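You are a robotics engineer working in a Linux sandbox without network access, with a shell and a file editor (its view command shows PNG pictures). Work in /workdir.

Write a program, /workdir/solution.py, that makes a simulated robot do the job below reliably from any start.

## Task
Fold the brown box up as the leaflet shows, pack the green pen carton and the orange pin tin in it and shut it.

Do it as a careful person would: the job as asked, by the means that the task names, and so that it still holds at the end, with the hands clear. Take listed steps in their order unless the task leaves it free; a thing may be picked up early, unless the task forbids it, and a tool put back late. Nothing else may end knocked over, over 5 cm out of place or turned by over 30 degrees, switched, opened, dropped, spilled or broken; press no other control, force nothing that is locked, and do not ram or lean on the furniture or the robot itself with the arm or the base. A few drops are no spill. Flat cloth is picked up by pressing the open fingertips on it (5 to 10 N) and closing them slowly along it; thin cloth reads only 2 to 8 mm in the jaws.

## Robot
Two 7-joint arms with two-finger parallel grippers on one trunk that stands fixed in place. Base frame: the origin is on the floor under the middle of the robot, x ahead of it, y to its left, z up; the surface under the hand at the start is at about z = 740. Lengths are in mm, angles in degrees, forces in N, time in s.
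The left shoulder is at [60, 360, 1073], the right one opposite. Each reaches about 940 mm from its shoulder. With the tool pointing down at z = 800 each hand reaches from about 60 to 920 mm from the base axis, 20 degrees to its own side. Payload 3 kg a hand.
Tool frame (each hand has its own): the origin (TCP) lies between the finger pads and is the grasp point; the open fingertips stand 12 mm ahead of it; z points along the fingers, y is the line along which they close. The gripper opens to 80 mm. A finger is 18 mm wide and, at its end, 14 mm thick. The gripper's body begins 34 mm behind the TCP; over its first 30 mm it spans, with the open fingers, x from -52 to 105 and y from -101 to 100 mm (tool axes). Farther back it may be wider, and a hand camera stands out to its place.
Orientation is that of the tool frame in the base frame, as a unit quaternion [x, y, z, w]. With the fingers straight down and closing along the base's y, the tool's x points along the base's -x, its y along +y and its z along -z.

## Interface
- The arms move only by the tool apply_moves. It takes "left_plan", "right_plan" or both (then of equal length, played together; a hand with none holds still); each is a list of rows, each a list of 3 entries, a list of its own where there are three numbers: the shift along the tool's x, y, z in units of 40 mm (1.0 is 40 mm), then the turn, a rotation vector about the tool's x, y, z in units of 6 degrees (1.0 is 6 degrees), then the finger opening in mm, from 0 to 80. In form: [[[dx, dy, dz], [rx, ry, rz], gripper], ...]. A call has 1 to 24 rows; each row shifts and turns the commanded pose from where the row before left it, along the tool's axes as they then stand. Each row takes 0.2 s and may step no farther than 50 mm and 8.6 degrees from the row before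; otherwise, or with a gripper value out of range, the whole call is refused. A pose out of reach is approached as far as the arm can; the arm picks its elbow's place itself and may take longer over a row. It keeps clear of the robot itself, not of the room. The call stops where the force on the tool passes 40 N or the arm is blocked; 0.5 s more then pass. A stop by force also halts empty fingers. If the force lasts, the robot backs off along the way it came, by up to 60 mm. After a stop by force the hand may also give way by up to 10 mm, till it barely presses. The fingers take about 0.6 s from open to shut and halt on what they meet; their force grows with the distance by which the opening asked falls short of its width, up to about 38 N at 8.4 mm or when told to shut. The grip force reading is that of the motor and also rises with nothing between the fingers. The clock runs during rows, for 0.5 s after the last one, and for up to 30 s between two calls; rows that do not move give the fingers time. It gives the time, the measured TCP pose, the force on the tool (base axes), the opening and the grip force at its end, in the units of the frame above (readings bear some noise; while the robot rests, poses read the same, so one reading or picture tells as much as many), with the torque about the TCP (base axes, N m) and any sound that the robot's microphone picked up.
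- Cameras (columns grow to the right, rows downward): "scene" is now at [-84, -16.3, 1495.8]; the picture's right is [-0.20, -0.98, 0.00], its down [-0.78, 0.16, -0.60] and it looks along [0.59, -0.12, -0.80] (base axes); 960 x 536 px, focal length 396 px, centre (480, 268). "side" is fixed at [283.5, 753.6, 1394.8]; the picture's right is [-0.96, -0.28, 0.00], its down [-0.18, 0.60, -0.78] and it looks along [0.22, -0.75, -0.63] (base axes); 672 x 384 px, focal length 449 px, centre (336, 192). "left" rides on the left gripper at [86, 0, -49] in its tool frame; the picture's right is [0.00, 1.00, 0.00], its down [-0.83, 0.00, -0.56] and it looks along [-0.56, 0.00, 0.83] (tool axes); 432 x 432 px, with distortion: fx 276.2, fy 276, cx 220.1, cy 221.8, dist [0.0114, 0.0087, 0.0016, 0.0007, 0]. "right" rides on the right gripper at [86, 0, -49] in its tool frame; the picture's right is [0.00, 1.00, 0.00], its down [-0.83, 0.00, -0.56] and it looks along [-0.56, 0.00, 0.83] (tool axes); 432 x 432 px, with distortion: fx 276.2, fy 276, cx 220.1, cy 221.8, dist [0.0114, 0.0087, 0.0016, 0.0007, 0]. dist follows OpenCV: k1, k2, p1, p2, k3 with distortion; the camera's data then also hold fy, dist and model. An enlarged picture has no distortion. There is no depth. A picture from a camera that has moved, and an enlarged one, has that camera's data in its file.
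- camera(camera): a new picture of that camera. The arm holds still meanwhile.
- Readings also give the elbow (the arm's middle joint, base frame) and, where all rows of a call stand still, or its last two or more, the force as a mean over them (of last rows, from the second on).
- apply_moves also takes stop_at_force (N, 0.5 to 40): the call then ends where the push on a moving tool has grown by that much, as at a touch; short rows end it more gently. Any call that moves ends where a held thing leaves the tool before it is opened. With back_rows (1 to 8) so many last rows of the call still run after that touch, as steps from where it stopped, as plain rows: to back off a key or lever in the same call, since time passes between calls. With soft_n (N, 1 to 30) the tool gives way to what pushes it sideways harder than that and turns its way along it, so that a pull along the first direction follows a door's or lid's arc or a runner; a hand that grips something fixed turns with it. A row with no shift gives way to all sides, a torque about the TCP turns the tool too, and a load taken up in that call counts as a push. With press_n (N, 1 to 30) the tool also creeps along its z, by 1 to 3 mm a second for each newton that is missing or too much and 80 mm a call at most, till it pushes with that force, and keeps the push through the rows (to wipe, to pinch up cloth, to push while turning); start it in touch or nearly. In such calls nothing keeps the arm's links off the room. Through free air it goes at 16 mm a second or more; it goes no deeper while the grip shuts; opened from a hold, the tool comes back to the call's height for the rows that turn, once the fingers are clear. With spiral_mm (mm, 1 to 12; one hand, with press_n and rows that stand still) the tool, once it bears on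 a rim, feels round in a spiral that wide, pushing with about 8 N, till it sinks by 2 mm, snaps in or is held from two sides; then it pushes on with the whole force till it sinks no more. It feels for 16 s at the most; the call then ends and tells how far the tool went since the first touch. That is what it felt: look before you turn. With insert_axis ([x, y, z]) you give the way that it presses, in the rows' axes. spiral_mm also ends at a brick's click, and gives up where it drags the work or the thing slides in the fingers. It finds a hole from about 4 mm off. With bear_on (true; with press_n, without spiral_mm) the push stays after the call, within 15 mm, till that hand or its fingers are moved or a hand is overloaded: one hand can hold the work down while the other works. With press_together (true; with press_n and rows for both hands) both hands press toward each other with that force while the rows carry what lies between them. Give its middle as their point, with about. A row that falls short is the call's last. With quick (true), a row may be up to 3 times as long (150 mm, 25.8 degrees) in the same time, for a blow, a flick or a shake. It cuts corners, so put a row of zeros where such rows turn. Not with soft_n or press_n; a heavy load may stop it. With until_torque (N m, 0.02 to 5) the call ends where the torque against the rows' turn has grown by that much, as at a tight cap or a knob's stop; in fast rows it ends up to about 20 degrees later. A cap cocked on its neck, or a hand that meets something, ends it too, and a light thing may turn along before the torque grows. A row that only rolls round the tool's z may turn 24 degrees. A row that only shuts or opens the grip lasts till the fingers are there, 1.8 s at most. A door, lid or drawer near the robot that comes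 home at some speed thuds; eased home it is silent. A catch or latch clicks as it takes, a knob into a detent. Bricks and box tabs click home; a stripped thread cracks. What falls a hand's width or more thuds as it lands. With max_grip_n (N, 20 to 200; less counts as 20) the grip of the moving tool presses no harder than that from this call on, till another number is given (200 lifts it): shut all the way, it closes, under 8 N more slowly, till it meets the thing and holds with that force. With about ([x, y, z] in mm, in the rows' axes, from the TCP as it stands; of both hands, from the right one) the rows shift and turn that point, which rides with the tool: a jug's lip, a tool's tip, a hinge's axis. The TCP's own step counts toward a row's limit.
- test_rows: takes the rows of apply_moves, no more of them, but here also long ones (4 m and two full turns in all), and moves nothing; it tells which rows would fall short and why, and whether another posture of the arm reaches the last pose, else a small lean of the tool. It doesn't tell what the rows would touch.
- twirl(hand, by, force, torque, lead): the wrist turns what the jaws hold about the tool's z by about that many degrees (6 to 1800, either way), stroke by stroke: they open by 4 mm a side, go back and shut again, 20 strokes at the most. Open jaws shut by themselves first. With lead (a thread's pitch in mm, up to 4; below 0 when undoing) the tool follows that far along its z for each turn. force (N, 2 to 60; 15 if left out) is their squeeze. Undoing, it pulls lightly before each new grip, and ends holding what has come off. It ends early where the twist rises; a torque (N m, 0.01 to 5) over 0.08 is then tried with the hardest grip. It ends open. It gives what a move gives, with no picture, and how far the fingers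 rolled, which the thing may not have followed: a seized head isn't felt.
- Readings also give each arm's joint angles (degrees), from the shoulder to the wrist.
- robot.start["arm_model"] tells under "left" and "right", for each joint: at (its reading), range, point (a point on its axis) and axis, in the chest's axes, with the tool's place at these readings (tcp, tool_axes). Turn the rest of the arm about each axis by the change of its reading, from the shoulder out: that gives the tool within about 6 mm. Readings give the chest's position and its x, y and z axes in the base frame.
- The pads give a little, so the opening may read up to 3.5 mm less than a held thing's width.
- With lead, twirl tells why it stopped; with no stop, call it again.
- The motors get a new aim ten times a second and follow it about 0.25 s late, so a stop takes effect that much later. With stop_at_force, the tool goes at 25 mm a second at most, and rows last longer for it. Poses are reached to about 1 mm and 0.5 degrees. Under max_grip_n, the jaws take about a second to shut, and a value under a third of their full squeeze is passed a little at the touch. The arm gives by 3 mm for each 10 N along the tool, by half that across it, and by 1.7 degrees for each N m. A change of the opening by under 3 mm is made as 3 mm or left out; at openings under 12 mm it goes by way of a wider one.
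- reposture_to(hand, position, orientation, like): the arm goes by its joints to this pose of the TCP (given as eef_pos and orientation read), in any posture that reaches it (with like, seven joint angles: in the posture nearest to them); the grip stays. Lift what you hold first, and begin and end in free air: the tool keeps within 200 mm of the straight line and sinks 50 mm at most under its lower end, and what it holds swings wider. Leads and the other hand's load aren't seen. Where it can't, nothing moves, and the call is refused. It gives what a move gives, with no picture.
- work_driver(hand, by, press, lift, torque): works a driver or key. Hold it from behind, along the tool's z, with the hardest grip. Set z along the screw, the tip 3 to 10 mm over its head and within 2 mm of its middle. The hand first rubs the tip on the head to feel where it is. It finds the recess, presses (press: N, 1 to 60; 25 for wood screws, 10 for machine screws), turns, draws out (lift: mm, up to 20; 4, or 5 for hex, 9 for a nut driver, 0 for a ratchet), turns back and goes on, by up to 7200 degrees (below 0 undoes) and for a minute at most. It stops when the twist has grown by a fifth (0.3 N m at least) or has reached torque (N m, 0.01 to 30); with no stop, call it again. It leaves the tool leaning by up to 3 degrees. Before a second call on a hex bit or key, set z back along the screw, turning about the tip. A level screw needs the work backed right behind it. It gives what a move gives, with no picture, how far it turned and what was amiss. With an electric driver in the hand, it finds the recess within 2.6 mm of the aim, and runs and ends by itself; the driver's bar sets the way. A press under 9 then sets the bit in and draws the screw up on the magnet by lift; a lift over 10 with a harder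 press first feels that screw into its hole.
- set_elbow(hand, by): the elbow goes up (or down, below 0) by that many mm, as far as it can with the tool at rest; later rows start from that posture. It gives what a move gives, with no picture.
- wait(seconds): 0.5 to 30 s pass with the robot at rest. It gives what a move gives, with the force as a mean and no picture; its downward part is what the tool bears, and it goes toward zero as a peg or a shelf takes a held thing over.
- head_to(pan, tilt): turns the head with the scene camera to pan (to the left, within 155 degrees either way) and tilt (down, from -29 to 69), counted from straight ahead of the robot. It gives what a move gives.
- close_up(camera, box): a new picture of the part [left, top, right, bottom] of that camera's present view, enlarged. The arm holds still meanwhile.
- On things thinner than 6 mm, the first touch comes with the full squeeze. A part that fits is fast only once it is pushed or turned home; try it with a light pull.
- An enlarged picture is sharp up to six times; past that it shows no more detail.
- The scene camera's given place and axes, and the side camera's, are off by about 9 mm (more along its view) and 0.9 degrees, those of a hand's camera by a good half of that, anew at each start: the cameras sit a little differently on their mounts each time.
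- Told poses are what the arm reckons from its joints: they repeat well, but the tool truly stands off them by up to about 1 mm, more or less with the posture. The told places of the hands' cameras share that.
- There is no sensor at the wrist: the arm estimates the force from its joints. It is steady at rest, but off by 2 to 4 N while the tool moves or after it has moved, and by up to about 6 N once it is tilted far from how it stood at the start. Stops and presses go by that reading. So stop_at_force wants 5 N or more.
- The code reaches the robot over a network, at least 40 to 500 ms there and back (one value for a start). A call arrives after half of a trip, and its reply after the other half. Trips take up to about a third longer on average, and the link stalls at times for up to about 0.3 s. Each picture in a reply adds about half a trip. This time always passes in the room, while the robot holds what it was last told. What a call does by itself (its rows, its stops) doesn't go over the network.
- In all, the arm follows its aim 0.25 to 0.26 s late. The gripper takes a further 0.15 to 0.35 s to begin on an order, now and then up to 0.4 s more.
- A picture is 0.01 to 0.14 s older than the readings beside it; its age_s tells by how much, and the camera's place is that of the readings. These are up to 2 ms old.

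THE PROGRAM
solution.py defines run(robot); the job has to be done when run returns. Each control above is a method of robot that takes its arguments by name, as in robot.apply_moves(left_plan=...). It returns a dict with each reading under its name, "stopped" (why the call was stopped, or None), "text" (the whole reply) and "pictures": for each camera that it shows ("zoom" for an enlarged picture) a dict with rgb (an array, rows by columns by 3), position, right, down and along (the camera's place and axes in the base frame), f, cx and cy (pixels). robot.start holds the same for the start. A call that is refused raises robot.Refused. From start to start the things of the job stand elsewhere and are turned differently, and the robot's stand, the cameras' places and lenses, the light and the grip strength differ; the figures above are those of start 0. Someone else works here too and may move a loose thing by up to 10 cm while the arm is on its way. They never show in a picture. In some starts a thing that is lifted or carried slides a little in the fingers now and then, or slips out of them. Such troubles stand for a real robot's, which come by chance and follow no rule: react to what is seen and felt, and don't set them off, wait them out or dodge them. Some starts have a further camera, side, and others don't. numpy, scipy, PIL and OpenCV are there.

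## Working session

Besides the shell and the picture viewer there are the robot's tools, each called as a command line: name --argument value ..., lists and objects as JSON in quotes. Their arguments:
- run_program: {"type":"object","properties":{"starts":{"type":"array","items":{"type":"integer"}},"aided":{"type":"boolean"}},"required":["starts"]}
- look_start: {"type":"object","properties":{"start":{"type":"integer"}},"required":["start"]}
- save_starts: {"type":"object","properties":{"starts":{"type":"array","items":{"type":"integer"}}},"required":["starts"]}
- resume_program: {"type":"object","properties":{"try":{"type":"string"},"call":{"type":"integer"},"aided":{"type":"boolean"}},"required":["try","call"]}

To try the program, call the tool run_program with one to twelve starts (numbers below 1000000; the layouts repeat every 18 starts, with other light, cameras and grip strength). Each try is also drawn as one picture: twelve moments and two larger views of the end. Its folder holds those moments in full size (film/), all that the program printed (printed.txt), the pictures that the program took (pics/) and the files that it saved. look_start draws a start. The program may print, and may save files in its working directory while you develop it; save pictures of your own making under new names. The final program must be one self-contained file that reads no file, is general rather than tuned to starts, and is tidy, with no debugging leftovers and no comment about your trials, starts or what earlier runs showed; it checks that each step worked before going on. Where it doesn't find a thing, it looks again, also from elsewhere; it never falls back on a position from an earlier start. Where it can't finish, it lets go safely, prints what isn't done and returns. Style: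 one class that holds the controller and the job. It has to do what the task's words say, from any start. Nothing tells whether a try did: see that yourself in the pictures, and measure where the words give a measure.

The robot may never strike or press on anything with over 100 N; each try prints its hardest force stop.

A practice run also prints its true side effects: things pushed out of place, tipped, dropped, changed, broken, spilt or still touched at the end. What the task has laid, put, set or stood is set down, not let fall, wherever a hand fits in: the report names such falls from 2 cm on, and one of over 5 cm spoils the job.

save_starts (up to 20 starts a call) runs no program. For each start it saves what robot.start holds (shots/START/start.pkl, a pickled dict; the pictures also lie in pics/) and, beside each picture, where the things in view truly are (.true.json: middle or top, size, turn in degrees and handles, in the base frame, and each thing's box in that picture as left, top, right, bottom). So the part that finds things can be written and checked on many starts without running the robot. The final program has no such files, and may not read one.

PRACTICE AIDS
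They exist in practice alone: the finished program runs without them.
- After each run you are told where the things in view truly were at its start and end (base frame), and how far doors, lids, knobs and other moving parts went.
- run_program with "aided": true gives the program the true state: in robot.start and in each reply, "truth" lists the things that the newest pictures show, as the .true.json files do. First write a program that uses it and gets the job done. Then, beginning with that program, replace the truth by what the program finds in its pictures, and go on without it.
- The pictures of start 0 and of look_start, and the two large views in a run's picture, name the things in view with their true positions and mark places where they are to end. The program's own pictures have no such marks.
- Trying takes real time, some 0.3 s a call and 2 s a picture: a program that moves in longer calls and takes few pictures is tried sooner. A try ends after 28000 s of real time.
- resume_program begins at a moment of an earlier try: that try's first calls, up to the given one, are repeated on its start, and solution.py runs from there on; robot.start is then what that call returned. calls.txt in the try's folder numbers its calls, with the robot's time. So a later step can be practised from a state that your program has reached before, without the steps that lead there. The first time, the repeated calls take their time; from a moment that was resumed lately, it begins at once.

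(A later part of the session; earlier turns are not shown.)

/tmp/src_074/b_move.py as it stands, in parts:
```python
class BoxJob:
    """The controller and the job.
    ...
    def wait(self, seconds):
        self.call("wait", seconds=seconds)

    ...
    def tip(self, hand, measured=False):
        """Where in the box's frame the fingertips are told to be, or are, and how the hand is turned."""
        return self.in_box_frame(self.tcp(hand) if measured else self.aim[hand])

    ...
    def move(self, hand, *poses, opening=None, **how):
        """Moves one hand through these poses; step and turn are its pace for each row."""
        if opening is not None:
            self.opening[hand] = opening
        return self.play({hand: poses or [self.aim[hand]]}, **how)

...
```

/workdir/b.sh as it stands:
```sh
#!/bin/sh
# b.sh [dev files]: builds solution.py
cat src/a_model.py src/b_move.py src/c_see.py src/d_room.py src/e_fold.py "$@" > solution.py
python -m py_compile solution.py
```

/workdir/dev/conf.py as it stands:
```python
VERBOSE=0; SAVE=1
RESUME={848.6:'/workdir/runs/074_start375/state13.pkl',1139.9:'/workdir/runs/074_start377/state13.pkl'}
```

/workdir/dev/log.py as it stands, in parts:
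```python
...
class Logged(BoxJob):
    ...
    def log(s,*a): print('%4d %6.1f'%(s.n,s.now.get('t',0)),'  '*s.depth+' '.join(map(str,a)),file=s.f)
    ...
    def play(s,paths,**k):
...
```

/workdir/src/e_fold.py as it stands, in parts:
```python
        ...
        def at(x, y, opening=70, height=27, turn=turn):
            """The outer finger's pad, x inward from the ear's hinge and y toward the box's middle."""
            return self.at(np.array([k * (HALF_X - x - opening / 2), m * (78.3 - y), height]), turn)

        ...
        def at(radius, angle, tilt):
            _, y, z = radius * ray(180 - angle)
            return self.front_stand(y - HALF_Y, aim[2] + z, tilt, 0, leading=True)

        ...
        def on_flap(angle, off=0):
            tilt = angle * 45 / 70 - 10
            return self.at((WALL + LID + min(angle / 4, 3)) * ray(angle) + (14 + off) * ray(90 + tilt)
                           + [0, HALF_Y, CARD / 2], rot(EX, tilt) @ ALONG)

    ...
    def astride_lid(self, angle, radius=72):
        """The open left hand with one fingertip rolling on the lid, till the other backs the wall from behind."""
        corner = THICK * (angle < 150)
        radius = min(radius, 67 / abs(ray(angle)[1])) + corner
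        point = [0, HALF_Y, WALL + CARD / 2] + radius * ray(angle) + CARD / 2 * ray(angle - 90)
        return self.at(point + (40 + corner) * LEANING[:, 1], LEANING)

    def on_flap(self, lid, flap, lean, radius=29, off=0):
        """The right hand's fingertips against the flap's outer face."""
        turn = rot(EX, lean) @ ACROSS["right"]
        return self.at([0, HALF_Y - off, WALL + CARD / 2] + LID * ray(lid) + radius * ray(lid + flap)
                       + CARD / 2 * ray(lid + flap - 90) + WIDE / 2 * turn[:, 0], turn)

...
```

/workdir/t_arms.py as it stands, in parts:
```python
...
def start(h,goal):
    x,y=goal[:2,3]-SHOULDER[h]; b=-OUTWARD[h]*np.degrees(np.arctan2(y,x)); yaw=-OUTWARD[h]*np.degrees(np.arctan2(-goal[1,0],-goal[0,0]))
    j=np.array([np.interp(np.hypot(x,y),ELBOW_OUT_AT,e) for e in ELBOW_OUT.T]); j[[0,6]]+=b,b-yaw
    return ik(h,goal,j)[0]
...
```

resume_program --try "074_start375" --call 423 --aided true

```text
start 375: the program ran to its end; ended at 907 s after 29 calls; force stops 1, the hardest at 45 N; side effects: none; picture: runs/075_start375/film.png
truly, at the start (base frame, mm): brown box middle [449.0, 3.0, 742.0], turned -20.0 degrees; green pen carton middle [443.0, -193.0, 752.0], turned -118.0 degrees; brown box inside top [450.0, 4.0, 743.0], turned -20.0 degrees; orange pin tin middle [616.0, -180.0, 749.0], turned -162.0 degrees; brown box lid middle [523.0, 203.0, 741.0], turned to 0.0 degrees (shut 90.0, open 0.0); brown box back wall middle [487.0, 105.0, 741.0], turned to 0.0 degrees (shut 90.0, open 0.0); brown box left lid wing middle [423.0, 244.0, 741.0], turned to 0.0 degrees (shut 90.0, open 0.0); brown box left back ear middle [375.0, 145.0, 741.0], turned to 0.0 degrees (shut 90.0, open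 0.0); brown box right lid wing middle [626.0, 168.0, 741.0], turned to 0.0 degrees (shut 90.0, open 0.0); brown box right back ear middle [598.0, 62.0, 741.0], turned to 0.0 degrees (shut 90.0, open 0.0); brown box lid flap middle [558.0, 296.0, 741.0], turned to 0.0 degrees (shut 90.0, open 0.0); brown box left side middle [337.0, 44.0, 742.0], turned to -0.0 degrees (shut 90.0, open 0.0); brown box right front ear middle [523.0, -140.0, 742.0], turned to -0.0 degrees (shut 90.0, open 0.0); brown box inner wall middle [389.0, -157.0, 741.0], turned to 0.0 degrees (shut 90.0, open 0.0); brown box right side middle [561.0, -39.0, 742.0], turned to 0.0 degrees (shut 90.0, open 0.0); brown box wall top middle [400.0, -129.0, 741.0], turned to 0.0 degrees (shut 90.0, open 0.0)
truly, at the end (base frame, mm): brown box middle [528.0, 33.0, 741.0], turned -1.0 degrees; green pen carton middle [533.0, 9.0, 752.0], turned 179.0 degrees; brown box inside top [528.0, 35.0, 743.0], turned -1.0 degrees; orange pin tin middle [731.0, -12.0, 749.0], turned 154.0 degrees; thumb nut middle [580.0, 650.0, 747.0], turned 90.0 degrees; brown box lid flap middle [532.0, 346.0, 742.0], turned to 0.2 degrees (shut 90.0, open 0.0); brown box left lid wing middle [422.0, 251.0, 742.0], turned to 0.7 degrees (shut 90.0, open 0.0); die spring middle [660.0, 650.0, 752.0], turned 90.0 degrees
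truly, parts that move: brown box lid turns from 90 (shut) to 0 (open) degrees: 0 at the start, -0.3 to 0.2 on the way, -0 at the end; brown box back wall turns from 90 (shut) to 0 (open) degrees: 0 at the start, -1.3 to 0.9 on the way, 0 at the end; brown box left lid wing turns from 90 (shut) to 0 (open) degrees: 0 at the start, 0 to 1 on the way, 0.7 at the end; brown box left back ear turns from 90 (shut) to 0 (open) degrees: 0 at the start, -47.1 to 167 on the way, 96.1 at the end; brown box right lid wing turns from 90 (shut) to 0 (open) degrees: 0 at the start, 0 to 0.7 on the way, 0.4 at the end; brown box right back ear turns from 90 (shut) to 0 (open) degrees: 0 at the start, -41.5 to 160.6 on the way, 93.1 at the end; brown box lid flap turns from 90 (shut) to 0 (open) degrees: 0 at the start, 0 to 0.2 on the way, 0.2 at the end; brown box left side turns from 90 (shut) to 0 (open) degrees: -0 at the start, -0 to 151.7 on the way, 88.4 at the end
Stopped: the box can't be made out. Not done: shutting the lid.
calls 400 t 906.9
```

```bash
cd /workdir && echo "VERBOSE=0; SAVE=1" > dev/conf.py && cat > dev/sab.py <<'EOF'

_tuck=BoxJob.tuck_flap
def _sab(s):
    import re
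    mode=int(os.environ.get('X',re.findall(r'\d+',os.getcwd())[-1]))//18%3 if 'start' in os.getcwd() else int(abs(s.robot.start['left_eef_pos'][0])*10)%3
    s.log('MODE',mode,os.getcwd())
    if mode==0 or s.__dict__.get('sab'): return _tuck(s)
    s.sab=1
    s.move("left", *(s.astride_lid(angle) for angle in (147, 150, 153, 156, 159)), step=4)
    if mode==1:
        s.wait(4); s.move("left", *(s.astride_lid(angle) for angle in range(160,176,2)), step=3); s.wait(5)
        raise InterruptedError('sabotage 1')
    s.move("right", s.on_flap(159, 45, 40, off=45), s.on_flap(159, 45, 40, off=15), step=15)
    s.move("right", *(s.on_flap(159, flap, max(25, 53.5 - 0.3 * flap)) for flap in range(45, 91, 9)), step=4)
    s.play({"left": [s.astride_lid(angle) for angle in range(160, 168)],"right": [s.on_flap(160 + min(i,3), 92, 25, 29 - i / 2) for i in range(8)]}, step=3)
    position, turn = s.tip("right")
    s.move("right", s.at(position + [0, -12, 2], turn), s.at(position + [0, -60, 20], turn), step=8)
    s.move("left", *(s.astride_lid(angle) for angle in range(168,173,2)), step=3)
    raise InterruptedError('sabotage 2')
Logged.tuck_flap=_sab
EOF
./b.sh dev/log.py dev/sab.py; python -c "
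for n in (382,389,393,395,397,400,407,411,413,414,416,429): print(n,n%18,n//18%3)"
```

```text
382 4 0
389 11 0
393 15 0
395 17 0
397 1 1
400 4 1
407 11 1
411 15 1
413 17 1
414 0 2
416 2 2
429 15 2
```

run_program --starts '[382,389,393,395,397,400,407,411,413,414,416,429]' --aided true

```text
start 382: the program ran to its end; ended at 795 s after 363 calls; force stops 1, the hardest at 40 N; side effects: sbox is still touched; sbox back is still touched; sbox lid is still touched; picture: runs/076_start382/film.png
truly, at the start (base frame, mm): brown box middle [413.0, 92.0, 742.0], turned -17.0 degrees; green pen carton middle [379.0, -244.0, 749.0], turned -30.0 degrees; brown box inside top [413.0, 93.0, 743.0], turned -17.0 degrees; orange pin tin middle [516.0, -177.0, 749.0], turned -36.0 degrees; box leaflet middle [720.0, 52.0, 873.0], turned -93.0 degrees; brown box right back ear middle [558.0, 161.0, 742.0], turned to -0.0 degrees (shut 90.0, open 0.0); brown box right lid wing middle [578.0, 269.0, 742.0], turned to -0.0 degrees (shut 90.0, open 0.0); brown box right side middle [527.0, 58.0, 742.0], turned to -0.0 degrees (shut 90.0, open 0.0); brown box back wall middle [444.0, 196.0, 742.0], turned to -0.1 degrees (shut 90.0, open 0.0); brown box lid middle [474.0, 296.0, 742.0], turned to 0.1 degrees (shut 90.0, open 0.0); brown box right front ear middle [496.0, -45.0, 742.0], turned to 0.0 degrees (shut 90.0, open 0.0); brown box lid flap middle [502.0, 391.0, 741.0], turned to -0.0 degrees (shut 90.0, open 0.0); brown box inner wall middle [364.0, -72.0, 742.0], turned to 0.0 degrees (shut 90.0, open 0.0); brown box wall top middle [373.0, -43.0, 742.0], turned to -0.0 degrees (shut 90.0, open 0.0); brown box left back ear middle [329.0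, 229.0, 742.0], turned to -0.0 degrees (shut 90.0, open 0.0); brown box left lid wing middle [371.0, 330.0, 742.0], turned to -0.0 degrees (shut 90.0, open 0.0)
truly, at the end (base frame, mm): brown box middle [274.0, -187.0, 742.0], turned 20.0 degrees; green pen carton middle [623.0, -242.0, 749.0], turned 30.0 degrees; brown box inside top [273.0, -186.0, 743.0], turned 20.0 degrees; orange pin tin middle [732.0, -264.0, 749.0], turned 24.0 degrees; thumb nut middle [530.0, 600.0, 747.0], turned 90.0 degrees; die spring middle [610.0, 600.0, 752.0], turned 90.0 degrees; brown box wall top middle [301.0, -261.0, 796.0], turned to 91.2 degrees (shut 90.0, open 0.0); brown box front wall middle [302.0, -264.0, 769.0], turned to 89.5 degrees (shut 90.0, open 0.0); brown box inner wall middle [300.0, -258.0, 769.0], turned to 88.1 degrees (shut 90.0, open 0.0); brown box left front ear middle [243.0, -282.0, 768.0], turned to 89.6 degrees (shut 90.0, open 0.0); brown box right front ear middle [359.0, -240.0, 768.0], turned to 89.6 degrees (shut 90.0, open 0.0); press bar middle [710.0, 600.0, 760.0], turned -94.0 degrees
truly, parts that move: brown box right back ear turns from 90 (shut) to 0 (open) degrees: -0 at the start, -50.5 to 160.9 on the way, 93.6 at the end; brown box right lid wing turns from 90 (shut) to 0 (open) degrees: -0 at the start, -0 to 0.7 on the way, 0.5 at the end; brown box right side turns from 90 (shut) to 0 (open) degrees: -0 at the start, -0 to 152.6 on the way, 91.2 at the end; brown box back wall turns from 90 (shut) to 0 (open) degrees: -0.1 at the start, -0.8 to 2 on the way, -0 at the end; brown box lid turns from 90 (shut) to 0 (open) degrees: 0.1 at the start, 0 to 0.2 on the way, 0 at the end; brown box right front ear turns from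 90 (shut) to 0 (open) degrees: 0 at the start, -50.6 to 157.5 on the way, 89.6 at the end; brown box lid flap turns from 90 (shut) to 0 (open) degrees: -0 at the start, -0 to 108.2 on the way, 62 at the end; brown box inner wall turns from 90 (shut) to 0 (open) degrees: 0 at the start, 0 to 109.7 on the way, 88.1 at the end
Stopped: folding the lid's left wing failed. Not done: folding the lid's left wing; folding the lid's right wing; folding the back wall up; packing the green pen carton; packing the orange pin tin; shutting the lid.
calls 363 t 794.5

start 389: the program ran to its end; ended at 930 s after 438 calls; force stops 0; side effects: none; picture: runs/076_start389/film.png
truly, at the start (base frame, mm): brown box middle [427.0, 126.0, 742.0], turned 6.0 degrees; green pen carton middle [414.0, -157.0, 749.0], turned 171.0 degrees; brown box inside top [426.0, 128.0, 743.0], turned 6.0 degrees; orange pin tin middle [575.0, -66.0, 749.0], turned -119.0 degrees; box leaflet middle [721.0, 205.0, 873.0], turned -91.0 degrees; brown box right back ear middle [533.0, 246.0, 742.0], turned to -0.0 degrees (shut 90.0, open 0.0); brown box right side middle [545.0, 139.0, 742.0], turned to -0.0 degrees (shut 90.0, open 0.0); brown box right lid wing middle [510.0, 353.0, 742.0], turned to -0.0 degrees (shut 90.0, open 0.0); brown box back wall middle [415.0, 234.0, 742.0], turned to -0.1 degrees (shut 90.0, open 0.0); brown box inner wall middle [445.0, -44.0, 742.0], turned to 0.0 degrees (shut 90.0, open 0.0); brown box lid middle [403.0, 338.0, 742.0], turned to 0.1 degrees (shut 90.0, open 0.0); brown box right front ear middle [557.0, 32.0, 742.0], turned to 0.0 degrees (shut 90.0, open 0.0); brown box wall top middle [442.0, -14.0, 742.0], turned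 to -0.0 degrees (shut 90.0, open 0.0); brown box front wall middle [438.0, 17.0, 742.0], turned to 0.0 degrees (shut 90.0, open 0.0); brown box lid flap middle [392.0, 437.0, 741.0], turned to -0.0 degrees (shut 90.0, open 0.0); brown box left front ear middle [320.0, 6.0, 742.0], turned to 0.0 degrees (shut 90.0, open 0.0)
truly, at the end (base frame, mm): brown box middle [430.0, -141.0, 741.0], turned 0.0 degrees; green pen carton middle [431.0, -158.0, 752.0], turned -180.0 degrees; brown box inside top [430.0, -139.0, 743.0], turned 0.0 degrees; orange pin tin middle [431.0, -103.0, 752.0], turned -74.0 degrees; thumb nut middle [580.0, 650.0, 747.0], turned 90.0 degrees; brown box wall top middle [430.0, -219.0, 796.0], turned to 92.7 degrees (shut 90.0, open 0.0); die spring middle [660.0, 650.0, 752.0], turned 90.0 degrees; brown box front wall middle [430.0, -222.0, 769.0], turned to 89.5 degrees (shut 90.0, open 0.0); brown box left front ear middle [368.0, -219.0, 768.0], turned to 89.6 degrees (shut 90.0, open 0.0); brown box inner wall middle [430.0, -215.0, 769.0], turned to 86.5 degrees (shut 90.0, open 0.0); brown box lid flap middle [430.0, -211.0, 767.0], turned to 85.2 degrees (shut 90.0, open 0.0); brown box right front ear middle [492.0, -219.0, 769.0], turned to 89.6 degrees (shut 90.0, open 0.0)
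truly, parts that move: brown box right back ear turns from 90 (shut) to 0 (open) degrees: -0 at the start, -34.4 to 161.4 on the way, 89.5 at the end; brown box right side turns from 90 (shut) to 0 (open) degrees: -0 at the start, -0 to 148.5 on the way, 90.9 at the end; brown box right lid wing turns from 90 (shut) to 0 (open) degrees: -0 at the start, -0 to 163.6 on the way, 95.4 at the end; brown box back wall turns from 90 (shut) to 0 (open) degrees: -0.1 at the start, -0.2 to 90.6 on the way, 87.9 at the end; brown box inner wall turns from 90 (shut) to 0 (open) degrees: 0 at the start, 0 to 110.7 on the way, 86.5 at the end; brown box lid turns from 90 (shut) to 0 (open) degrees: 0.1 at the start, -0.7 to 94.6 on the way, 94.6 at the end; brown box right front ear turns from 90 (shut) to 0 (open) degrees: 0 at the start, -34.5 to 155.5 on the way, 89.6 at the end; brown box wall top turns from 90 (shut) to 0 (open) degrees: -0 at the start, -0 to 97.9 on the way, 92.7 at the end
The box is folded, packed and shut.
calls 438 t 930.2

start 393: the program ran to its end; ended at 797 s after 400 calls; force stops 0; side effects: none; picture: runs/076_start393/film.png
truly, at the start (base frame, mm): brown box middle [449.0, 3.0, 742.0], turned -20.0 degrees; green pen carton middle [443.0, -193.0, 752.0], turned -118.0 degrees; brown box inside top [450.0, 4.0, 743.0], turned -20.0 degrees; orange pin tin middle [616.0, -181.0, 749.0], turned -162.0 degrees; brown box right back ear middle [598.0, 62.0, 741.0], turned to 0.0 degrees (shut 90.0, open 0.0); brown box back wall middle [487.0, 105.0, 741.0], turned to 0.0 degrees (shut 90.0, open 0.0); brown box right front ear middle [523.0, -140.0, 742.0], turned to -0.0 degrees (shut 90.0, open 0.0); brown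 box right lid wing middle [626.0, 168.0, 741.0], turned to 0.0 degrees (shut 90.0, open 0.0); brown box lid middle [524.0, 202.0, 741.0], turned to 0.0 degrees (shut 90.0, open 0.0); brown box inner wall middle [389.0, -157.0, 741.0], turned to 0.0 degrees (shut 90.0, open 0.0); brown box wall top middle [400.0, -129.0, 741.0], turned to 0.0 degrees (shut 90.0, open 0.0); brown box front wall middle [411.0, -100.0, 741.0], turned to -0.0 degrees (shut 90.0, open 0.0); brown box right side middle [561.0, -39.0, 742.0], turned to 0.0 degrees (shut 90.0, open 0.0); brown box lid flap middle [558.0, 295.0, 741.0], turned to 0.0 degrees (shut 90.0, open 0.0); brown box left lid wing middle [423.0, 243.0, 741.0], turned to 0.0 degrees (shut 90.0, open 0.0); brown box left back ear middle [375.0, 145.0, 741.0], turned to 0.0 degrees (shut 90.0, open 0.0)
truly, at the end (base frame, mm): brown box middle [532.0, -41.0, 741.0], turned 1.0 degrees; green pen carton middle [532.0, -57.0, 752.0], turned -179.0 degrees; brown box inside top [532.0, -40.0, 743.0], turned 1.0 degrees; orange pin tin middle [532.0, -5.0, 752.0], turned -117.0 degrees; thumb nut middle [580.0, 650.0, 747.0], turned 90.0 degrees; die spring middle [660.0, 650.0, 752.0], turned 90.0 degrees
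truly, parts that move: brown box right back ear turns from 90 (shut) to 0 (open) degrees: 0 at the start, -48.8 to 163 on the way, 89.5 at the end; brown box back wall turns from 90 (shut) to 0 (open) degrees: 0 at the start, -0.2 to 90.6 on the way, 87.9 at the end; brown box right front ear turns from 90 (shut) to 0 (open) degrees: -0 at the start, -48.9 to 154.5 on the way, 89.6 at the end; brown box right lid wing turns from 90 (shut) to 0 (open) degrees: 0 at the start, 0 to 163.3 on the way, 95.2 at the end; brown box lid turns from 90 (shut) to 0 (open) degrees: 0 at the start, -0.8 to 94.6 on the way, 94.6 at the end; brown box inner wall turns from 90 (shut) to 0 (open) degrees: 0 at the start, 0 to 131.3 on the way, 93.3 at the end; brown box wall top turns from 90 (shut) to 0 (open) degrees: 0 at the start, 0 to 92.4 on the way, 86 at the end; brown box front wall turns from 90 (shut) to 0 (open) degrees: -0 at the start, -0 to 90.6 on the way, 89.5 at the end
The box is folded, packed and shut.
calls 400 t 796.6

start 395: the program ran to its end; ended at 966 s after 425 calls; force stops 0; side effects: none; picture: runs/076_start395/film.png
truly, at the start (base frame, mm): brown box middle [448.0, 276.0, 741.0], turned -13.0 degrees; green pen carton middle [404.0, -44.0, 749.0], turned 102.0 degrees; brown box inside top [449.0, 278.0, 743.0], turned -13.0 degrees; orange pin tin middle [624.0, 46.0, 749.0], turned 79.0 degrees; brown box back wall middle [473.0, 382.0, 741.0], turned to -0.0 degrees (shut 90.0, open 0.0); brown box left back ear middle [357.0, 408.0, 741.0], turned to 0.0 degrees (shut 90.0, open 0.0); brown box left side middle [332.0, 303.0, 741.0], turned to 0.0 degrees (shut 90.0, open 0.0); brown box lid middle [497.0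, 484.0, 741.0], turned to 0.0 degrees (shut 90.0, open 0.0); brown box left lid wing middle [392.0, 512.0, 741.0], turned to 0.0 degrees (shut 90.0, open 0.0); brown box inner wall middle [410.0, 110.0, 741.0], turned to -0.0 degrees (shut 90.0, open 0.0); brown box right back ear middle [589.0, 354.0, 741.0], turned to 0.0 degrees (shut 90.0, open 0.0); brown box right front ear middle [540.0, 144.0, 741.0], turned to -0.0 degrees (shut 90.0, open 0.0); brown box wall top middle [417.0, 139.0, 741.0], turned to -0.0 degrees (shut 90.0, open 0.0); brown box right side middle [564.0, 249.0, 741.0], turned to 0.0 degrees (shut 90.0, open 0.0); brown box front wall middle [424.0, 169.0, 741.0], turned to -0.0 degrees (shut 90.0, open 0.0); brown box left front ear middle [308.0, 198.0, 741.0], turned to -0.0 degrees (shut 90.0, open 0.0)
truly, at the end (base frame, mm): brown box middle [523.0, 99.0, 741.0], turned 2.0 degrees; green pen carton middle [523.0, 82.0, 752.0], turned 2.0 degrees; brown box inside top [523.0, 101.0, 743.0], turned 2.0 degrees; orange pin tin middle [521.0, 136.0, 752.0], turned 95.0 degrees; thumb nut middle [580.0, 800.0, 747.0], turned 90.0 degrees
truly, parts that move: brown box back wall turns from 90 (shut) to 0 (open) degrees: -0 at the start, -0.2 to 90.6 on the way, 87.9 at the end; brown box left back ear turns from 90 (shut) to 0 (open) degrees: 0 at the start, -40.9 to 164.7 on the way, 89.5 at the end; brown box left side turns from 90 (shut) to 0 (open) degrees: 0 at the start, 0 to 150.1 on the way, 91 at the end; brown box lid turns from 90 (shut) to 0 (open) degrees: 0 at the start, -0.6 to 94.6 on the way, 94.6 at the end; brown box left lid wing turns from 90 (shut) to 0 (open) degrees: 0 at the start, 0 to 161.6 on the way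, 94.6 at the end; brown box inner wall turns from 90 (shut) to 0 (open) degrees: -0 at the start, -0 to 128.8 on the way, 95.3 at the end; brown box right back ear turns from 90 (shut) to 0 (open) degrees: 0 at the start, -34.4 to 162.8 on the way, 89.5 at the end; brown box right front ear turns from 90 (shut) to 0 (open) degrees: -0 at the start, -34.5 to 156.1 on the way, 89.6 at the end
The box is folded, packed and shut.
calls 425 t 965.5

start 397: the program ran to its end; ended at 957 s after 439 calls; force stops 0; side effects: none; picture: runs/076_start397/film.png
truly, at the start (base frame, mm): brown box middle [479.0, 23.0, 741.0], turned 1.0 degrees; green pen carton middle [638.0, -214.0, 749.0], turned 41.0 degrees; brown box inside top [479.0, 25.0, 743.0], turned 1.0 degrees; orange pin tin middle [756.0, -207.0, 749.0], turned 170.0 degrees; brown box inner wall middle [483.0, -148.0, 741.0], turned to -0.0 degrees (shut 90.0, open 0.0); brown box wall top middle [482.0, -117.0, 741.0], turned to -0.0 degrees (shut 90.0, open 0.0); brown box front wall middle [482.0, -86.0, 741.0], turned to -0.0 degrees (shut 90.0, open 0.0); brown box back wall middle [477.0, 132.0, 741.0], turned to -0.0 degrees (shut 90.0, open 0.0); brown box lid middle [475.0, 236.0, 741.0], turned to 0.0 degrees (shut 90.0, open 0.0); brown box right lid wing middle [583.0, 242.0, 741.0], turned to 0.0 degrees (shut 90.0, open 0.0); brown box right back ear middle [596.0, 133.0, 741.0], turned to 0.0 degrees (shut 90.0, open 0.0); brown box left front ear middle [363.0, -87.0, 741.0], turned to -0.0 degrees (shut 90.0, open 0.0); brown box right front ear middle [601.0, -82.0, 741.0], turned to -0.0 degrees (shut 90.0, open 0.0); brown box left lid wing middle [367.0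, 237.0, 741.0], turned to 0.0 degrees (shut 90.0, open 0.0); brown box lid flap middle [473.0, 335.0, 741.0], turned to 0.0 degrees (shut 90.0, open 0.0); brown box left back ear middle [358.0, 128.0, 741.0], turned to 0.0 degrees (shut 90.0, open 0.0)
truly, at the end (base frame, mm): brown box middle [493.0, -143.0, 741.0], turned 0.0 degrees; green pen carton middle [495.0, -156.0, 752.0], turned 0.0 degrees; brown box inside top [493.0, -141.0, 743.0], turned 0.0 degrees; orange pin tin middle [496.0, -100.0, 752.0], turned -146.0 degrees; thumb nut middle [680.0, 600.0, 747.0], turned 90.0 degrees; brown box wall top middle [494.0, -222.0, 796.0], turned to 94.0 degrees (shut 90.0, open 0.0); brown box left front ear middle [432.0, -222.0, 768.0], turned to 89.6 degrees (shut 90.0, open 0.0); brown box front wall middle [494.0, -225.0, 769.0], turned to 89.5 degrees (shut 90.0, open 0.0); brown box inner wall middle [494.0, -218.0, 769.0], turned to 85.2 degrees (shut 90.0, open 0.0); brown box lid flap middle [494.0, -213.0, 767.0], turned to 85.2 degrees (shut 90.0, open 0.0)
truly, parts that move: brown box inner wall turns from 90 (shut) to 0 (open) degrees: -0 at the start, -0 to 107.4 on the way, 85.2 at the end; brown box wall top turns from 90 (shut) to 0 (open) degrees: -0 at the start, -0 to 98.2 on the way, 94 at the end; brown box front wall turns from 90 (shut) to 0 (open) degrees: -0 at the start, -0 to 90.6 on the way, 89.5 at the end; brown box back wall turns from 90 (shut) to 0 (open) degrees: -0 at the start, -0.4 to 90.6 on the way, 87.9 at the end; brown box lid turns from 90 (shut) to 0 (open) degrees: 0 at the start, -0.6 to 94.6 on the way, 94.6 at the end; brown box right lid wing turns from 90 (shut) to 0 (open) degrees: 0 at the start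, 0 to 164.6 on the way, 94 at the end; brown box right back ear turns from 90 (shut) to 0 (open) degrees: 0 at the start, -27.9 to 163.3 on the way, 89.5 at the end; brown box left front ear turns from 90 (shut) to 0 (open) degrees: -0 at the start, -53.9 to 154.4 on the way, 89.6 at the end
The box is folded, packed and shut.
calls 439 t 956.4

start 400: the program ran to its end; ended at 124 s after 85 calls; force stops 0; side effects: none; picture: runs/076_start400/film.png
truly, at the start (base frame, mm): brown box middle [413.0, 92.0, 742.0], turned -17.0 degrees; green pen carton middle [379.0, -244.0, 749.0], turned -30.0 degrees; brown box inside top [413.0, 93.0, 743.0], turned -17.0 degrees; orange pin tin middle [516.0, -177.0, 749.0], turned -36.0 degrees; brown box right lid wing middle [578.0, 269.0, 742.0], turned to -0.0 degrees (shut 90.0, open 0.0); box leaflet middle [720.0, 52.0, 873.0], turned -93.0 degrees; brown box right back ear middle [558.0, 161.0, 742.0], turned to -0.0 degrees (shut 90.0, open 0.0); brown box lid middle [474.0, 296.0, 742.0], turned to 0.1 degrees (shut 90.0, open 0.0); brown box back wall middle [444.0, 196.0, 742.0], turned to -0.1 degrees (shut 90.0, open 0.0); brown box lid flap middle [502.0, 391.0, 741.0], turned to -0.0 degrees (shut 90.0, open 0.0); brown box right side middle [527.0, 58.0, 742.0], turned to -0.0 degrees (shut 90.0, open 0.0); brown box left lid wing middle [371.0, 330.0, 742.0], turned to -0.0 degrees (shut 90.0, open 0.0); brown box left back ear middle [329.0, 229.0, 742.0], turned to -0.0 degrees (shut 90.0, open 0.0); brown box right front ear middle [496.0, -45.0, 742.0], turned to 0.0 degrees (shut 90.0, open 0.0); brown box inner wall middle [364.0, -72.0, 742.0], turned to 0.0 degrees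 (shut 90.0, open 0.0); brown box wall top middle [373.0, -43.0, 742.0], turned to -0.0 degrees (shut 90.0, open 0.0)
truly, at the end (base frame, mm): brown box middle [413.0, 92.0, 742.0], turned -17.0 degrees; green pen carton middle [288.0, -207.0, 749.0], turned -30.0 degrees; brown box inside top [413.0, 93.0, 743.0], turned -17.0 degrees; orange pin tin middle [516.0, -177.0, 749.0], turned -36.0 degrees; thumb nut middle [530.0, 600.0, 747.0], turned 90.0 degrees; brown box lid flap middle [502.0, 391.0, 741.0], turned to -0.0 degrees (shut 90.0, open 0.0); die spring middle [610.0, 600.0, 752.0], turned 90.0 degrees; brown box left lid wing middle [371.0, 330.0, 742.0], turned to -0.0 degrees (shut 90.0, open 0.0); brown box lid middle [474.0, 296.0, 742.0], turned to 0.1 degrees (shut 90.0, open 0.0); press bar middle [710.0, 600.0, 760.0], turned -94.0 degrees
truly, parts that move: brown box right lid wing turns from 90 (shut) to 0 (open) degrees: -0 at the start, -0 to -0 on the way, -0 at the end; brown box right back ear turns from 90 (shut) to 0 (open) degrees: -0 at the start, -0 to -0 on the way, -0 at the end; brown box lid turns from 90 (shut) to 0 (open) degrees: 0.1 at the start, 0.1 to 0.1 on the way, 0.1 at the end; brown box back wall turns from 90 (shut) to 0 (open) degrees: -0.1 at the start, -0.1 to -0.1 on the way, -0.1 at the end; brown box lid flap turns from 90 (shut) to 0 (open) degrees: -0 at the start, -0 to -0 on the way, -0 at the end; brown box right side turns from 90 (shut) to 0 (open) degrees: -0 at the start, -0 to -0 on the way, -0 at the end; brown box left lid wing turns from 90 (shut) to 0 (open) degrees: -0 at the start, -0 to -0 on the way, -0 at the end; brown box left back ear turns from 90 (shut) to 0 (open) degrees: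 -0 at the start, -0 to -0 on the way, -0 at the end
Stopped: putting the green pen carton aside failed. Not done: folding one side up; folding the other side up; folding the front ears in; rolling the front wall over them; folding the back ears in; folding the lid's flap; folding the lid's left wing; folding the lid's right wing; folding the back wall up; packing the green pen carton; packing the orange pin tin; shutting the lid.
calls 85 t 124.0

start 407: the program ran to its end; ended at 984 s after 490 calls; force stops 0; side effects: none; picture: runs/076_start407/film.png
truly, at the start (base frame, mm): brown box middle [427.0, 126.0, 742.0], turned 6.0 degrees; green pen carton middle [414.0, -157.0, 749.0], turned 171.0 degrees; brown box inside top [426.0, 127.0, 743.0], turned 6.0 degrees; orange pin tin middle [575.0, -66.0, 749.0], turned -119.0 degrees; box leaflet middle [721.0, 205.0, 873.0], turned -91.0 degrees; brown box right back ear middle [533.0, 246.0, 742.0], turned to -0.0 degrees (shut 90.0, open 0.0); brown box right side middle [545.0, 139.0, 742.0], turned to -0.0 degrees (shut 90.0, open 0.0); brown box right lid wing middle [511.0, 353.0, 742.0], turned to -0.0 degrees (shut 90.0, open 0.0); brown box back wall middle [415.0, 234.0, 742.0], turned to -0.1 degrees (shut 90.0, open 0.0); brown box right front ear middle [557.0, 32.0, 742.0], turned to 0.0 degrees (shut 90.0, open 0.0); brown box lid middle [403.0, 338.0, 742.0], turned to 0.1 degrees (shut 90.0, open 0.0); brown box inner wall middle [445.0, -44.0, 742.0], turned to 0.0 degrees (shut 90.0, open 0.0); brown box wall top middle [442.0, -14.0, 742.0], turned to -0.0 degrees (shut 90.0, open 0.0); brown box front wall middle [438.0, 17.0, 742.0], turned to 0.0 degrees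 (shut 90.0, open 0.0); brown box lid flap middle [393.0, 436.0, 741.0], turned to -0.0 degrees (shut 90.0, open 0.0); brown box left back ear middle [297.0, 220.0, 742.0], turned to -0.0 degrees (shut 90.0, open 0.0)
truly, at the end (base frame, mm): brown box middle [432.0, -141.0, 741.0], turned 0.0 degrees; green pen carton middle [432.0, -157.0, 752.0], turned 180.0 degrees; brown box inside top [432.0, -139.0, 743.0], turned 0.0 degrees; orange pin tin middle [433.0, -102.0, 752.0], turned -75.0 degrees; thumb nut middle [580.0, 650.0, 747.0], turned 90.0 degrees; brown box wall top middle [432.0, -219.0, 797.0], turned to 80.5 degrees (shut 90.0, open 0.0); die spring middle [660.0, 650.0, 752.0], turned 90.0 degrees; brown box front wall middle [432.0, -223.0, 769.0], turned to 89.6 degrees (shut 90.0, open 0.0); brown box left front ear middle [370.0, -219.0, 769.0], turned to 89.6 degrees (shut 90.0, open 0.0); brown box inner wall middle [432.0, -215.0, 771.0], turned to 98.7 degrees (shut 90.0, open 0.0); brown box lid flap middle [432.0, -211.0, 770.0], turned to 86.3 degrees (shut 90.0, open 0.0); brown box right front ear middle [494.0, -219.0, 769.0], turned to 89.6 degrees (shut 90.0, open 0.0)
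truly, parts that move: brown box right back ear turns from 90 (shut) to 0 (open) degrees: -0 at the start, -37.4 to 161.6 on the way, 89.5 at the end; brown box right side turns from 90 (shut) to 0 (open) degrees: -0 at the start, -0 to 149.2 on the way, 90.3 at the end; brown box right lid wing turns from 90 (shut) to 0 (open) degrees: -0 at the start, -0 to 162.6 on the way, 94.6 at the end; brown box back wall turns from 90 (shut) to 0 (open) degrees: -0.1 at the start, -0.1 to 91.1 on the way, 87.8 at the end; brown box right front ear turns from 90 (shut) to 0 (open) degrees: 0 at the start, -37.5 to 157.7 on the way, 89.6 at the end; brown box lid turns from 90 (shut) to 0 (open) degrees: 0.1 at the start, -0.6 to 93.5 on the way, 93.5 at the end; brown box inner wall turns from 90 (shut) to 0 (open) degrees: 0 at the start, 0 to 129.6 on the way, 98.7 at the end; brown box wall top turns from 90 (shut) to 0 (open) degrees: -0 at the start, -0 to 90.3 on the way, 80.5 at the end
The box is folded, packed and shut.
calls 490 t 983.9

start 411: the program ran to its end; ended at 948 s after 477 calls; force stops 0; side effects: none; picture: runs/076_start411/film.png
truly, at the start (base frame, mm): brown box middle [449.0, 3.0, 742.0], turned -20.0 degrees; green pen carton middle [443.0, -193.0, 752.0], turned -118.0 degrees; brown box inside top [450.0, 4.0, 743.0], turned -20.0 degrees; orange pin tin middle [616.0, -180.0, 749.0], turned -162.0 degrees; brown box back wall middle [487.0, 105.0, 741.0], turned to 0.0 degrees (shut 90.0, open 0.0); brown box right back ear middle [598.0, 62.0, 741.0], turned to 0.0 degrees (shut 90.0, open 0.0); brown box lid middle [523.0, 203.0, 741.0], turned to 0.0 degrees (shut 90.0, open 0.0); brown box right lid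 wing middle [626.0, 168.0, 741.0], turned to 0.0 degrees (shut 90.0, open 0.0); brown box right side middle [561.0, -39.0, 742.0], turned to 0.0 degrees (shut 90.0, open 0.0); brown box left back ear middle [375.0, 145.0, 741.0], turned to 0.0 degrees (shut 90.0, open 0.0); brown box left lid wing middle [423.0, 244.0, 741.0], turned to 0.0 degrees (shut 90.0, open 0.0); brown box lid flap middle [558.0, 296.0, 741.0], turned to 0.0 degrees (shut 90.0, open 0.0); brown box left side middle [337.0, 44.0, 742.0], turned to -0.0 degrees (shut 90.0, open 0.0); brown box front wall middle [411.0, -100.0, 741.0], turned to -0.0 degrees (shut 90.0, open 0.0); brown box right front ear middle [523.0, -140.0, 742.0], turned to -0.0 degrees (shut 90.0, open 0.0); brown box wall top middle [400.0, -129.0, 741.0], turned to 0.0 degrees (shut 90.0, open 0.0)
truly, at the end (base frame, mm): brown box middle [537.0, -79.0, 741.0], turned -1.0 degrees; green pen carton middle [540.0, -91.0, 752.0], turned 179.0 degrees; brown box inside top [537.0, -77.0, 743.0], turned -1.0 degrees; orange pin tin middle [540.0, -32.0, 752.0], turned -73.0 degrees; thumb nut middle [580.0, 650.0, 747.0], turned 90.0 degrees; die spring middle [660.0, 650.0, 752.0], turned 90.0 degrees
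truly, parts that move: brown box back wall turns from 90 (shut) to 0 (open) degrees: 0 at the start, -0.1 to 91.3 on the way, 87.9 at the end; brown box right back ear turns from 90 (shut) to 0 (open) degrees: 0 at the start, -30.5 to 162.6 on the way, 89.5 at the end; brown box lid turns from 90 (shut) to 0 (open) degrees: 0 at the start, -0.7 to 94.6 on the way, 94.6 at the end; brown box right lid wing turns from 90 (shut) to 0 (open) degrees: 0 at the start, 0 to 162.1 on the way, 94.1 at the end; brown box right side turns from 90 (shut) to 0 (open) degrees: 0 at the start, 0 to 147.6 on the way, 91.3 at the end; brown box left back ear turns from 90 (shut) to 0 (open) degrees: 0 at the start, -48.7 to 162.5 on the way, 89.5 at the end; brown box left lid wing turns from 90 (shut) to 0 (open) degrees: 0 at the start, 0 to 161.3 on the way, 93.9 at the end; brown box lid flap turns from 90 (shut) to 0 (open) degrees: 0 at the start, 0 to 111.2 on the way, 85.2 at the end
The box is folded, packed and shut.
calls 477 t 947.8

start 413: the program ran to its end; ended at 1019 s after 458 calls; force stops 0; side effects: none; picture: runs/076_start413/film.png
truly, at the start (base frame, mm): brown box middle [448.0, 276.0, 741.0], turned -13.0 degrees; green pen carton middle [404.0, -44.0, 749.0], turned 102.0 degrees; brown box inside top [449.0, 278.0, 743.0], turned -13.0 degrees; orange pin tin middle [624.0, 46.0, 749.0], turned 79.0 degrees; brown box left back ear middle [357.0, 408.0, 741.0], turned to 0.0 degrees (shut 90.0, open 0.0); brown box left side middle [332.0, 303.0, 741.0], turned to 0.0 degrees (shut 90.0, open 0.0); brown box back wall middle [473.0, 382.0, 741.0], turned to -0.0 degrees (shut 90.0, open 0.0); brown box left lid wing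 middle [392.0, 512.0, 741.0], turned to 0.0 degrees (shut 90.0, open 0.0); brown box lid middle [497.0, 484.0, 741.0], turned to 0.0 degrees (shut 90.0, open 0.0); brown box left front ear middle [308.0, 198.0, 741.0], turned to -0.0 degrees (shut 90.0, open 0.0); brown box front wall middle [424.0, 169.0, 741.0], turned to -0.0 degrees (shut 90.0, open 0.0); brown box right back ear middle [589.0, 354.0, 741.0], turned to 0.0 degrees (shut 90.0, open 0.0); brown box right side middle [564.0, 249.0, 741.0], turned to 0.0 degrees (shut 90.0, open 0.0); brown box wall top middle [417.0, 139.0, 741.0], turned to -0.0 degrees (shut 90.0, open 0.0); brown box inner wall middle [410.0, 110.0, 741.0], turned to -0.0 degrees (shut 90.0, open 0.0); brown box right lid wing middle [603.0, 463.0, 741.0], turned to 0.0 degrees (shut 90.0, open 0.0)
truly, at the end (base frame, mm): brown box middle [515.0, 68.0, 741.0], turned 3.0 degrees; green pen carton middle [517.0, 50.0, 752.0], turned 4.0 degrees; brown box inside top [515.0, 69.0, 743.0], turned 3.0 degrees; orange pin tin middle [513.0, 104.0, 752.0], turned 126.0 degrees; thumb nut middle [580.0, 800.0, 747.0], turned 90.0 degrees
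truly, parts that move: brown box left back ear turns from 90 (shut) to 0 (open) degrees: 0 at the start, -46.5 to 160.7 on the way, 89.5 at the end; brown box left side turns from 90 (shut) to 0 (open) degrees: 0 at the start, 0 to 151.5 on the way, 91 at the end; brown box back wall turns from 90 (shut) to 0 (open) degrees: -0 at the start, -0.5 to 90.6 on the way, 87.8 at the end; brown box left lid wing turns from 90 (shut) to 0 (open) degrees: 0 at the start, 0 to 162.9 on the way, 95.2 at the end; brown box lid turns from 90 (shut) to 0 (open) degrees: 0 at the start, -0.6 to 93.7 on the way, 93.7 at the end; brown box left front ear turns from 90 (shut) to 0 (open) degrees: -0 at the start, -46.6 to 153.7 on the way, 89.6 at the end; brown box front wall turns from 90 (shut) to 0 (open) degrees: -0 at the start, -0.1 to 90.6 on the way, 89.5 at the end; brown box right back ear turns from 90 (shut) to 0 (open) degrees: 0 at the start, -29.9 to 161.2 on the way, 89.5 at the end
The box is folded, packed and shut.
calls 458 t 1018.5

start 414: the program ran to its end; ended at 966 s after 450 calls; force stops 1, the hardest at 40 N; side effects: none; picture: runs/076_start414/film.png
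truly, at the start (base frame, mm): brown box middle [574.0, 65.0, 741.0], turned -14.0 degrees; green pen carton middle [402.0, -191.0, 749.0], turned 144.0 degrees; brown box inside top [575.0, 66.0, 743.0], turned -14.0 degrees; orange pin tin middle [562.0, -185.0, 749.0], turned 175.0 degrees; brown box back wall middle [601.0, 171.0, 741.0], turned to -0.0 degrees (shut 90.0, open 0.0); brown box left back ear middle [485.0, 198.0, 741.0], turned to 0.0 degrees (shut 90.0, open 0.0); brown box left side middle [459.0, 94.0, 741.0], turned to 0.0 degrees (shut 90.0, open 0.0); brown box right back ear middle [716.0, 140.0, 741.0], turned to 0.0 degrees (shut 90.0, open 0.0); brown box lid middle [626.0, 272.0, 741.0], turned to 0.0 degrees (shut 90.0, open 0.0); brown box right side middle [690.0, 36.0, 741.0], turned to 0.0 degrees (shut 90.0, open 0.0); brown box inner wall middle [533.0, -101.0, 741.0], turned to -0.0 degrees (shut 90.0, open 0.0); brown box left lid wing middle [522.0, 301.0, 741.0], turned to 0.0 degrees (shut 90.0, open 0.0); brown box front wall middle [548.0, -41.0, 741.0], turned to -0.0 degrees (shut 90.0, open 0.0); brown box right lid wing middle [732.0, 249.0, 741.0], turned to 0.0 degrees (shut 90.0, open 0.0); brown box wall top middle [540.0, -71.0, 741.0], turned to -0.0 degrees (shut 90.0, open 0.0); box leaflet middle [871.0, 54.0, 873.0], turned -97.0 degrees
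truly, at the end (base frame, mm): brown box middle [478.0, -59.0, 741.0], turned -13.0 degrees; green pen carton middle [475.0, -75.0, 752.0], turned 168.0 degrees; brown box inside top [478.0, -57.0, 743.0], turned -13.0 degrees; orange pin tin middle [487.0, -23.0, 752.0], turned -137.0 degrees; thumb nut middle [580.0, 650.0, 747.0], turned 90.0 degrees; die spring middle [660.0, 650.0, 752.0], turned 90.0 degrees
truly, parts that move: brown box back wall turns from 90 (shut) to 0 (open) degrees: -0 at the start, -0.3 to 90.6 on the way, 87.7 at the end; brown box left back ear turns from 90 (shut) to 0 (open) degrees: 0 at the start, -38.4 to 161.6 on the way, 89.5 at the end; brown box left side turns from 90 (shut) to 0 (open) degrees: 0 at the start, 0 to 149.4 on the way, 91 at the end; brown box right back ear turns from 90 (shut) to 0 (open) degrees: 0 at the start, -35 to 162.8 on the way, 89.5 at the end; brown box lid turns from 90 (shut) to 0 (open) degrees: 0 at the start, -0.6 to 92.6 on the way, 92.6 at the end; brown box right side turns from 90 (shut) to 0 (open) degrees: 0 at the start, 0 to 148.7 on the way, 91 at the end; brown box inner wall turns from 90 (shut) to 0 (open) degrees: -0 at the start, -0 to 109.6 on the way, 85.3 at the end; brown box left lid wing turns from 90 (shut) to 0 (open) degrees: 0 at the start, 0 to 162.3 on the way, 94.7 at the end
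The box is folded, packed and shut.
calls 450 t 965.6

start 416: the program ran to its end; ended at 1038 s after 499 calls; force stops 0; side effects: none; picture: runs/076_start416/film.png
truly, at the start (base frame, mm): brown box middle [463.0, 215.0, 741.0], turned -18.0 degrees; green pen carton middle [331.0, -44.0, 749.0], turned -58.0 degrees; brown box inside top [464.0, 217.0, 743.0], turned -18.0 degrees; orange pin tin middle [500.0, -65.0, 749.0], turned -158.0 degrees; brown box lid middle [530.0, 418.0, 741.0], turned to 0.0 degrees (shut 90.0, open 0.0); brown box right front ear middle [542.0, 76.0, 741.0], turned to -0.0 degrees (shut 90.0, open 0.0); brown box inner wall middle [410.0, 53.0, 741.0], turned to -0.0 degrees (shut 90.0, open 0.0); brown box lid flap middle [561.0, 512.0, 741.0], turned to 0.0 degrees (shut 90.0, open 0.0); brown box left lid wing middle [428.0, 455.0, 741.0], turned to 0.0 degrees (shut 90.0, open 0.0); brown box wall top middle [419.0, 82.0, 741.0], turned to -0.0 degrees (shut 90.0, open 0.0); brown box right lid wing middle [634.0, 387.0, 741.0], turned to 0.0 degrees (shut 90.0, open 0.0); brown box back wall middle [497.0, 319.0, 741.0], turned to -0.0 degrees (shut 90.0, open 0.0); brown box front wall middle [429.0, 111.0, 741.0], turned to -0.0 degrees (shut 90.0, open 0.0); brown box left back ear middle [384.0, 354.0, 741.0], turned to 0.0 degrees (shut 90.0, open 0.0); brown box right back ear middle [610.0, 280.0, 741.0], turned to 0.0 degrees (shut 90.0, open 0.0); brown box right side middle [576.0, 178.0, 741.0], turned to 0.0 degrees (shut 90.0, open 0.0)
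truly, at the end (base frame, mm): brown box middle [393.0, -44.0, 741.0], turned 2.0 degrees; green pen carton middle [394.0, -54.0, 752.0], turned -177.0 degrees; brown box inside top [393.0, -42.0, 743.0], turned 2.0 degrees; orange pin tin middle [393.0, 2.0, 752.0], turned -112.0 degrees; thumb nut middle [530.0, 750.0, 747.0], turned 90.0 degrees; die spring middle [610.0, 750.0, 752.0], turned 90.0 degrees
truly, parts that move: brown box lid turns from 90 (shut) to 0 (open) degrees: 0 at the start, -0.6 to 92.9 on the way, 92.9 at the end; brown box right front ear turns from 90 (shut) to 0 (open) degrees: -0 at the start, -40.9 to 157.6 on the way, 89.6 at the end; brown box inner wall turns from 90 (shut) to 0 (open) degrees: -0 at the start, -0 to 129.8 on the way, 91.8 at the end; brown box lid flap turns from 90 (shut) to 0 (open) degrees: 0 at the start, 0 to 109.2 on the way, 86.9 at the end; brown box left lid wing turns from 90 (shut) to 0 (open) degrees: 0 at the start, 0 to 164 on the way, 93.5 at the end; brown box wall top turns from 90 (shut) to 0 (open) degrees: -0 at the start, -0 to 90.9 on the way, 87.5 at the end; brown box right lid wing turns from 90 (shut) to 0 (open) degrees: 0 at the start, 0 to 162.2 on the way, 92.8 at the end; brown box back wall turns from 90 (shut) to 0 (open) degrees: -0 at the start, -0.5 to 90.6 on the way, 87.7 at the end
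The box is folded, packed and shut.
calls 499 t 1038.2

start 429: the program ran to its end; ended at 911 s after 455 calls; force stops 0; side effects: none; picture: runs/076_start429/film.png
truly, at the start (base frame, mm): brown box middle [449.0, 3.0, 742.0], turned -20.0 degrees; green pen carton middle [443.0, -193.0, 752.0], turned -118.0 degrees; brown box inside top [450.0, 4.0, 743.0], turned -20.0 degrees; orange pin tin middle [616.0, -180.0, 749.0], turned -162.0 degrees; brown box lid middle [523.0, 203.0, 741.0], turned to 0.0 degrees (shut 90.0, open 0.0); brown box right lid wing middle [626.0, 168.0, 741.0], turned to 0.0 degrees (shut 90.0, open 0.0); brown box lid flap middle [558.0, 296.0, 741.0], turned to 0.0 degrees (shut 90.0, open 0.0); brown box back wall middle [487.0, 105.0, 741.0], turned to 0.0 degrees (shut 90.0, open 0.0); brown box inner wall middle [389.0, -157.0, 741.0], turned to 0.0 degrees (shut 90.0, open 0.0); brown box right back ear middle [598.0, 62.0, 741.0], turned to 0.0 degrees (shut 90.0, open 0.0); brown box left lid wing middle [423.0, 244.0, 741.0], turned to 0.0 degrees (shut 90.0, open 0.0); brown box wall top middle [400.0, -129.0, 741.0], turned to 0.0 degrees (shut 90.0, open 0.0); brown box right front ear middle [523.0, -140.0, 742.0], turned to -0.0 degrees (shut 90.0, open 0.0); brown box front wall middle [411.0, -100.0, 741.0], turned to -0.0 degrees (shut 90.0, open 0.0); brown box left back ear middle [375.0, 145.0, 741.0], turned to 0.0 degrees (shut 90.0, open 0.0); brown box right side middle [561.0, -39.0, 742.0], turned to 0.0 degrees (shut 90.0, open 0.0)
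truly, at the end (base frame, mm): brown box middle [535.0, -42.0, 741.0], turned 1.0 degrees; green pen carton middle [537.0, -60.0, 752.0], turned -179.0 degrees; brown box inside top [535.0, -40.0, 743.0], turned 1.0 degrees; orange pin tin middle [535.0, -6.0, 752.0], turned -116.0 degrees; thumb nut middle [580.0, 650.0, 747.0], turned 90.0 degrees; die spring middle [660.0, 650.0, 752.0], turned 90.0 degrees
truly, parts that move: brown box lid turns from 90 (shut) to 0 (open) degrees: 0 at the start, -0.6 to 94.3 on the way, 94.3 at the end; brown box right lid wing turns from 90 (shut) to 0 (open) degrees: 0 at the start, 0 to 161 on the way, 93.7 at the end; brown box lid flap turns from 90 (shut) to 0 (open) degrees: 0 at the start, -0.1 to 105.9 on the way, 85.5 at the end; brown box back wall turns from 90 (shut) to 0 (open) degrees: 0 at the start, -0.2 to 90.6 on the way, 87.8 at the end; brown box inner wall turns from 90 (shut) to 0 (open) degrees: 0 at the start, 0 to 109.7 on the way, 87.3 at the end; brown box right back ear turns from 90 (shut) to 0 (open) degrees: 0 at the start, -40.8 to 160 on the way, 89.5 at the end; brown box left lid wing turns from 90 (shut) to 0 (open) degrees: 0 at the start, 0 to 161.2 on the way, 92.9 at the end; brown box wall top turns from 90 (shut) to 0 (open) degrees: 0 at the start, 0 to 97.7 on the way, 92 at the end
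The box is folded, packed and shut.
calls 455 t 910.5
```

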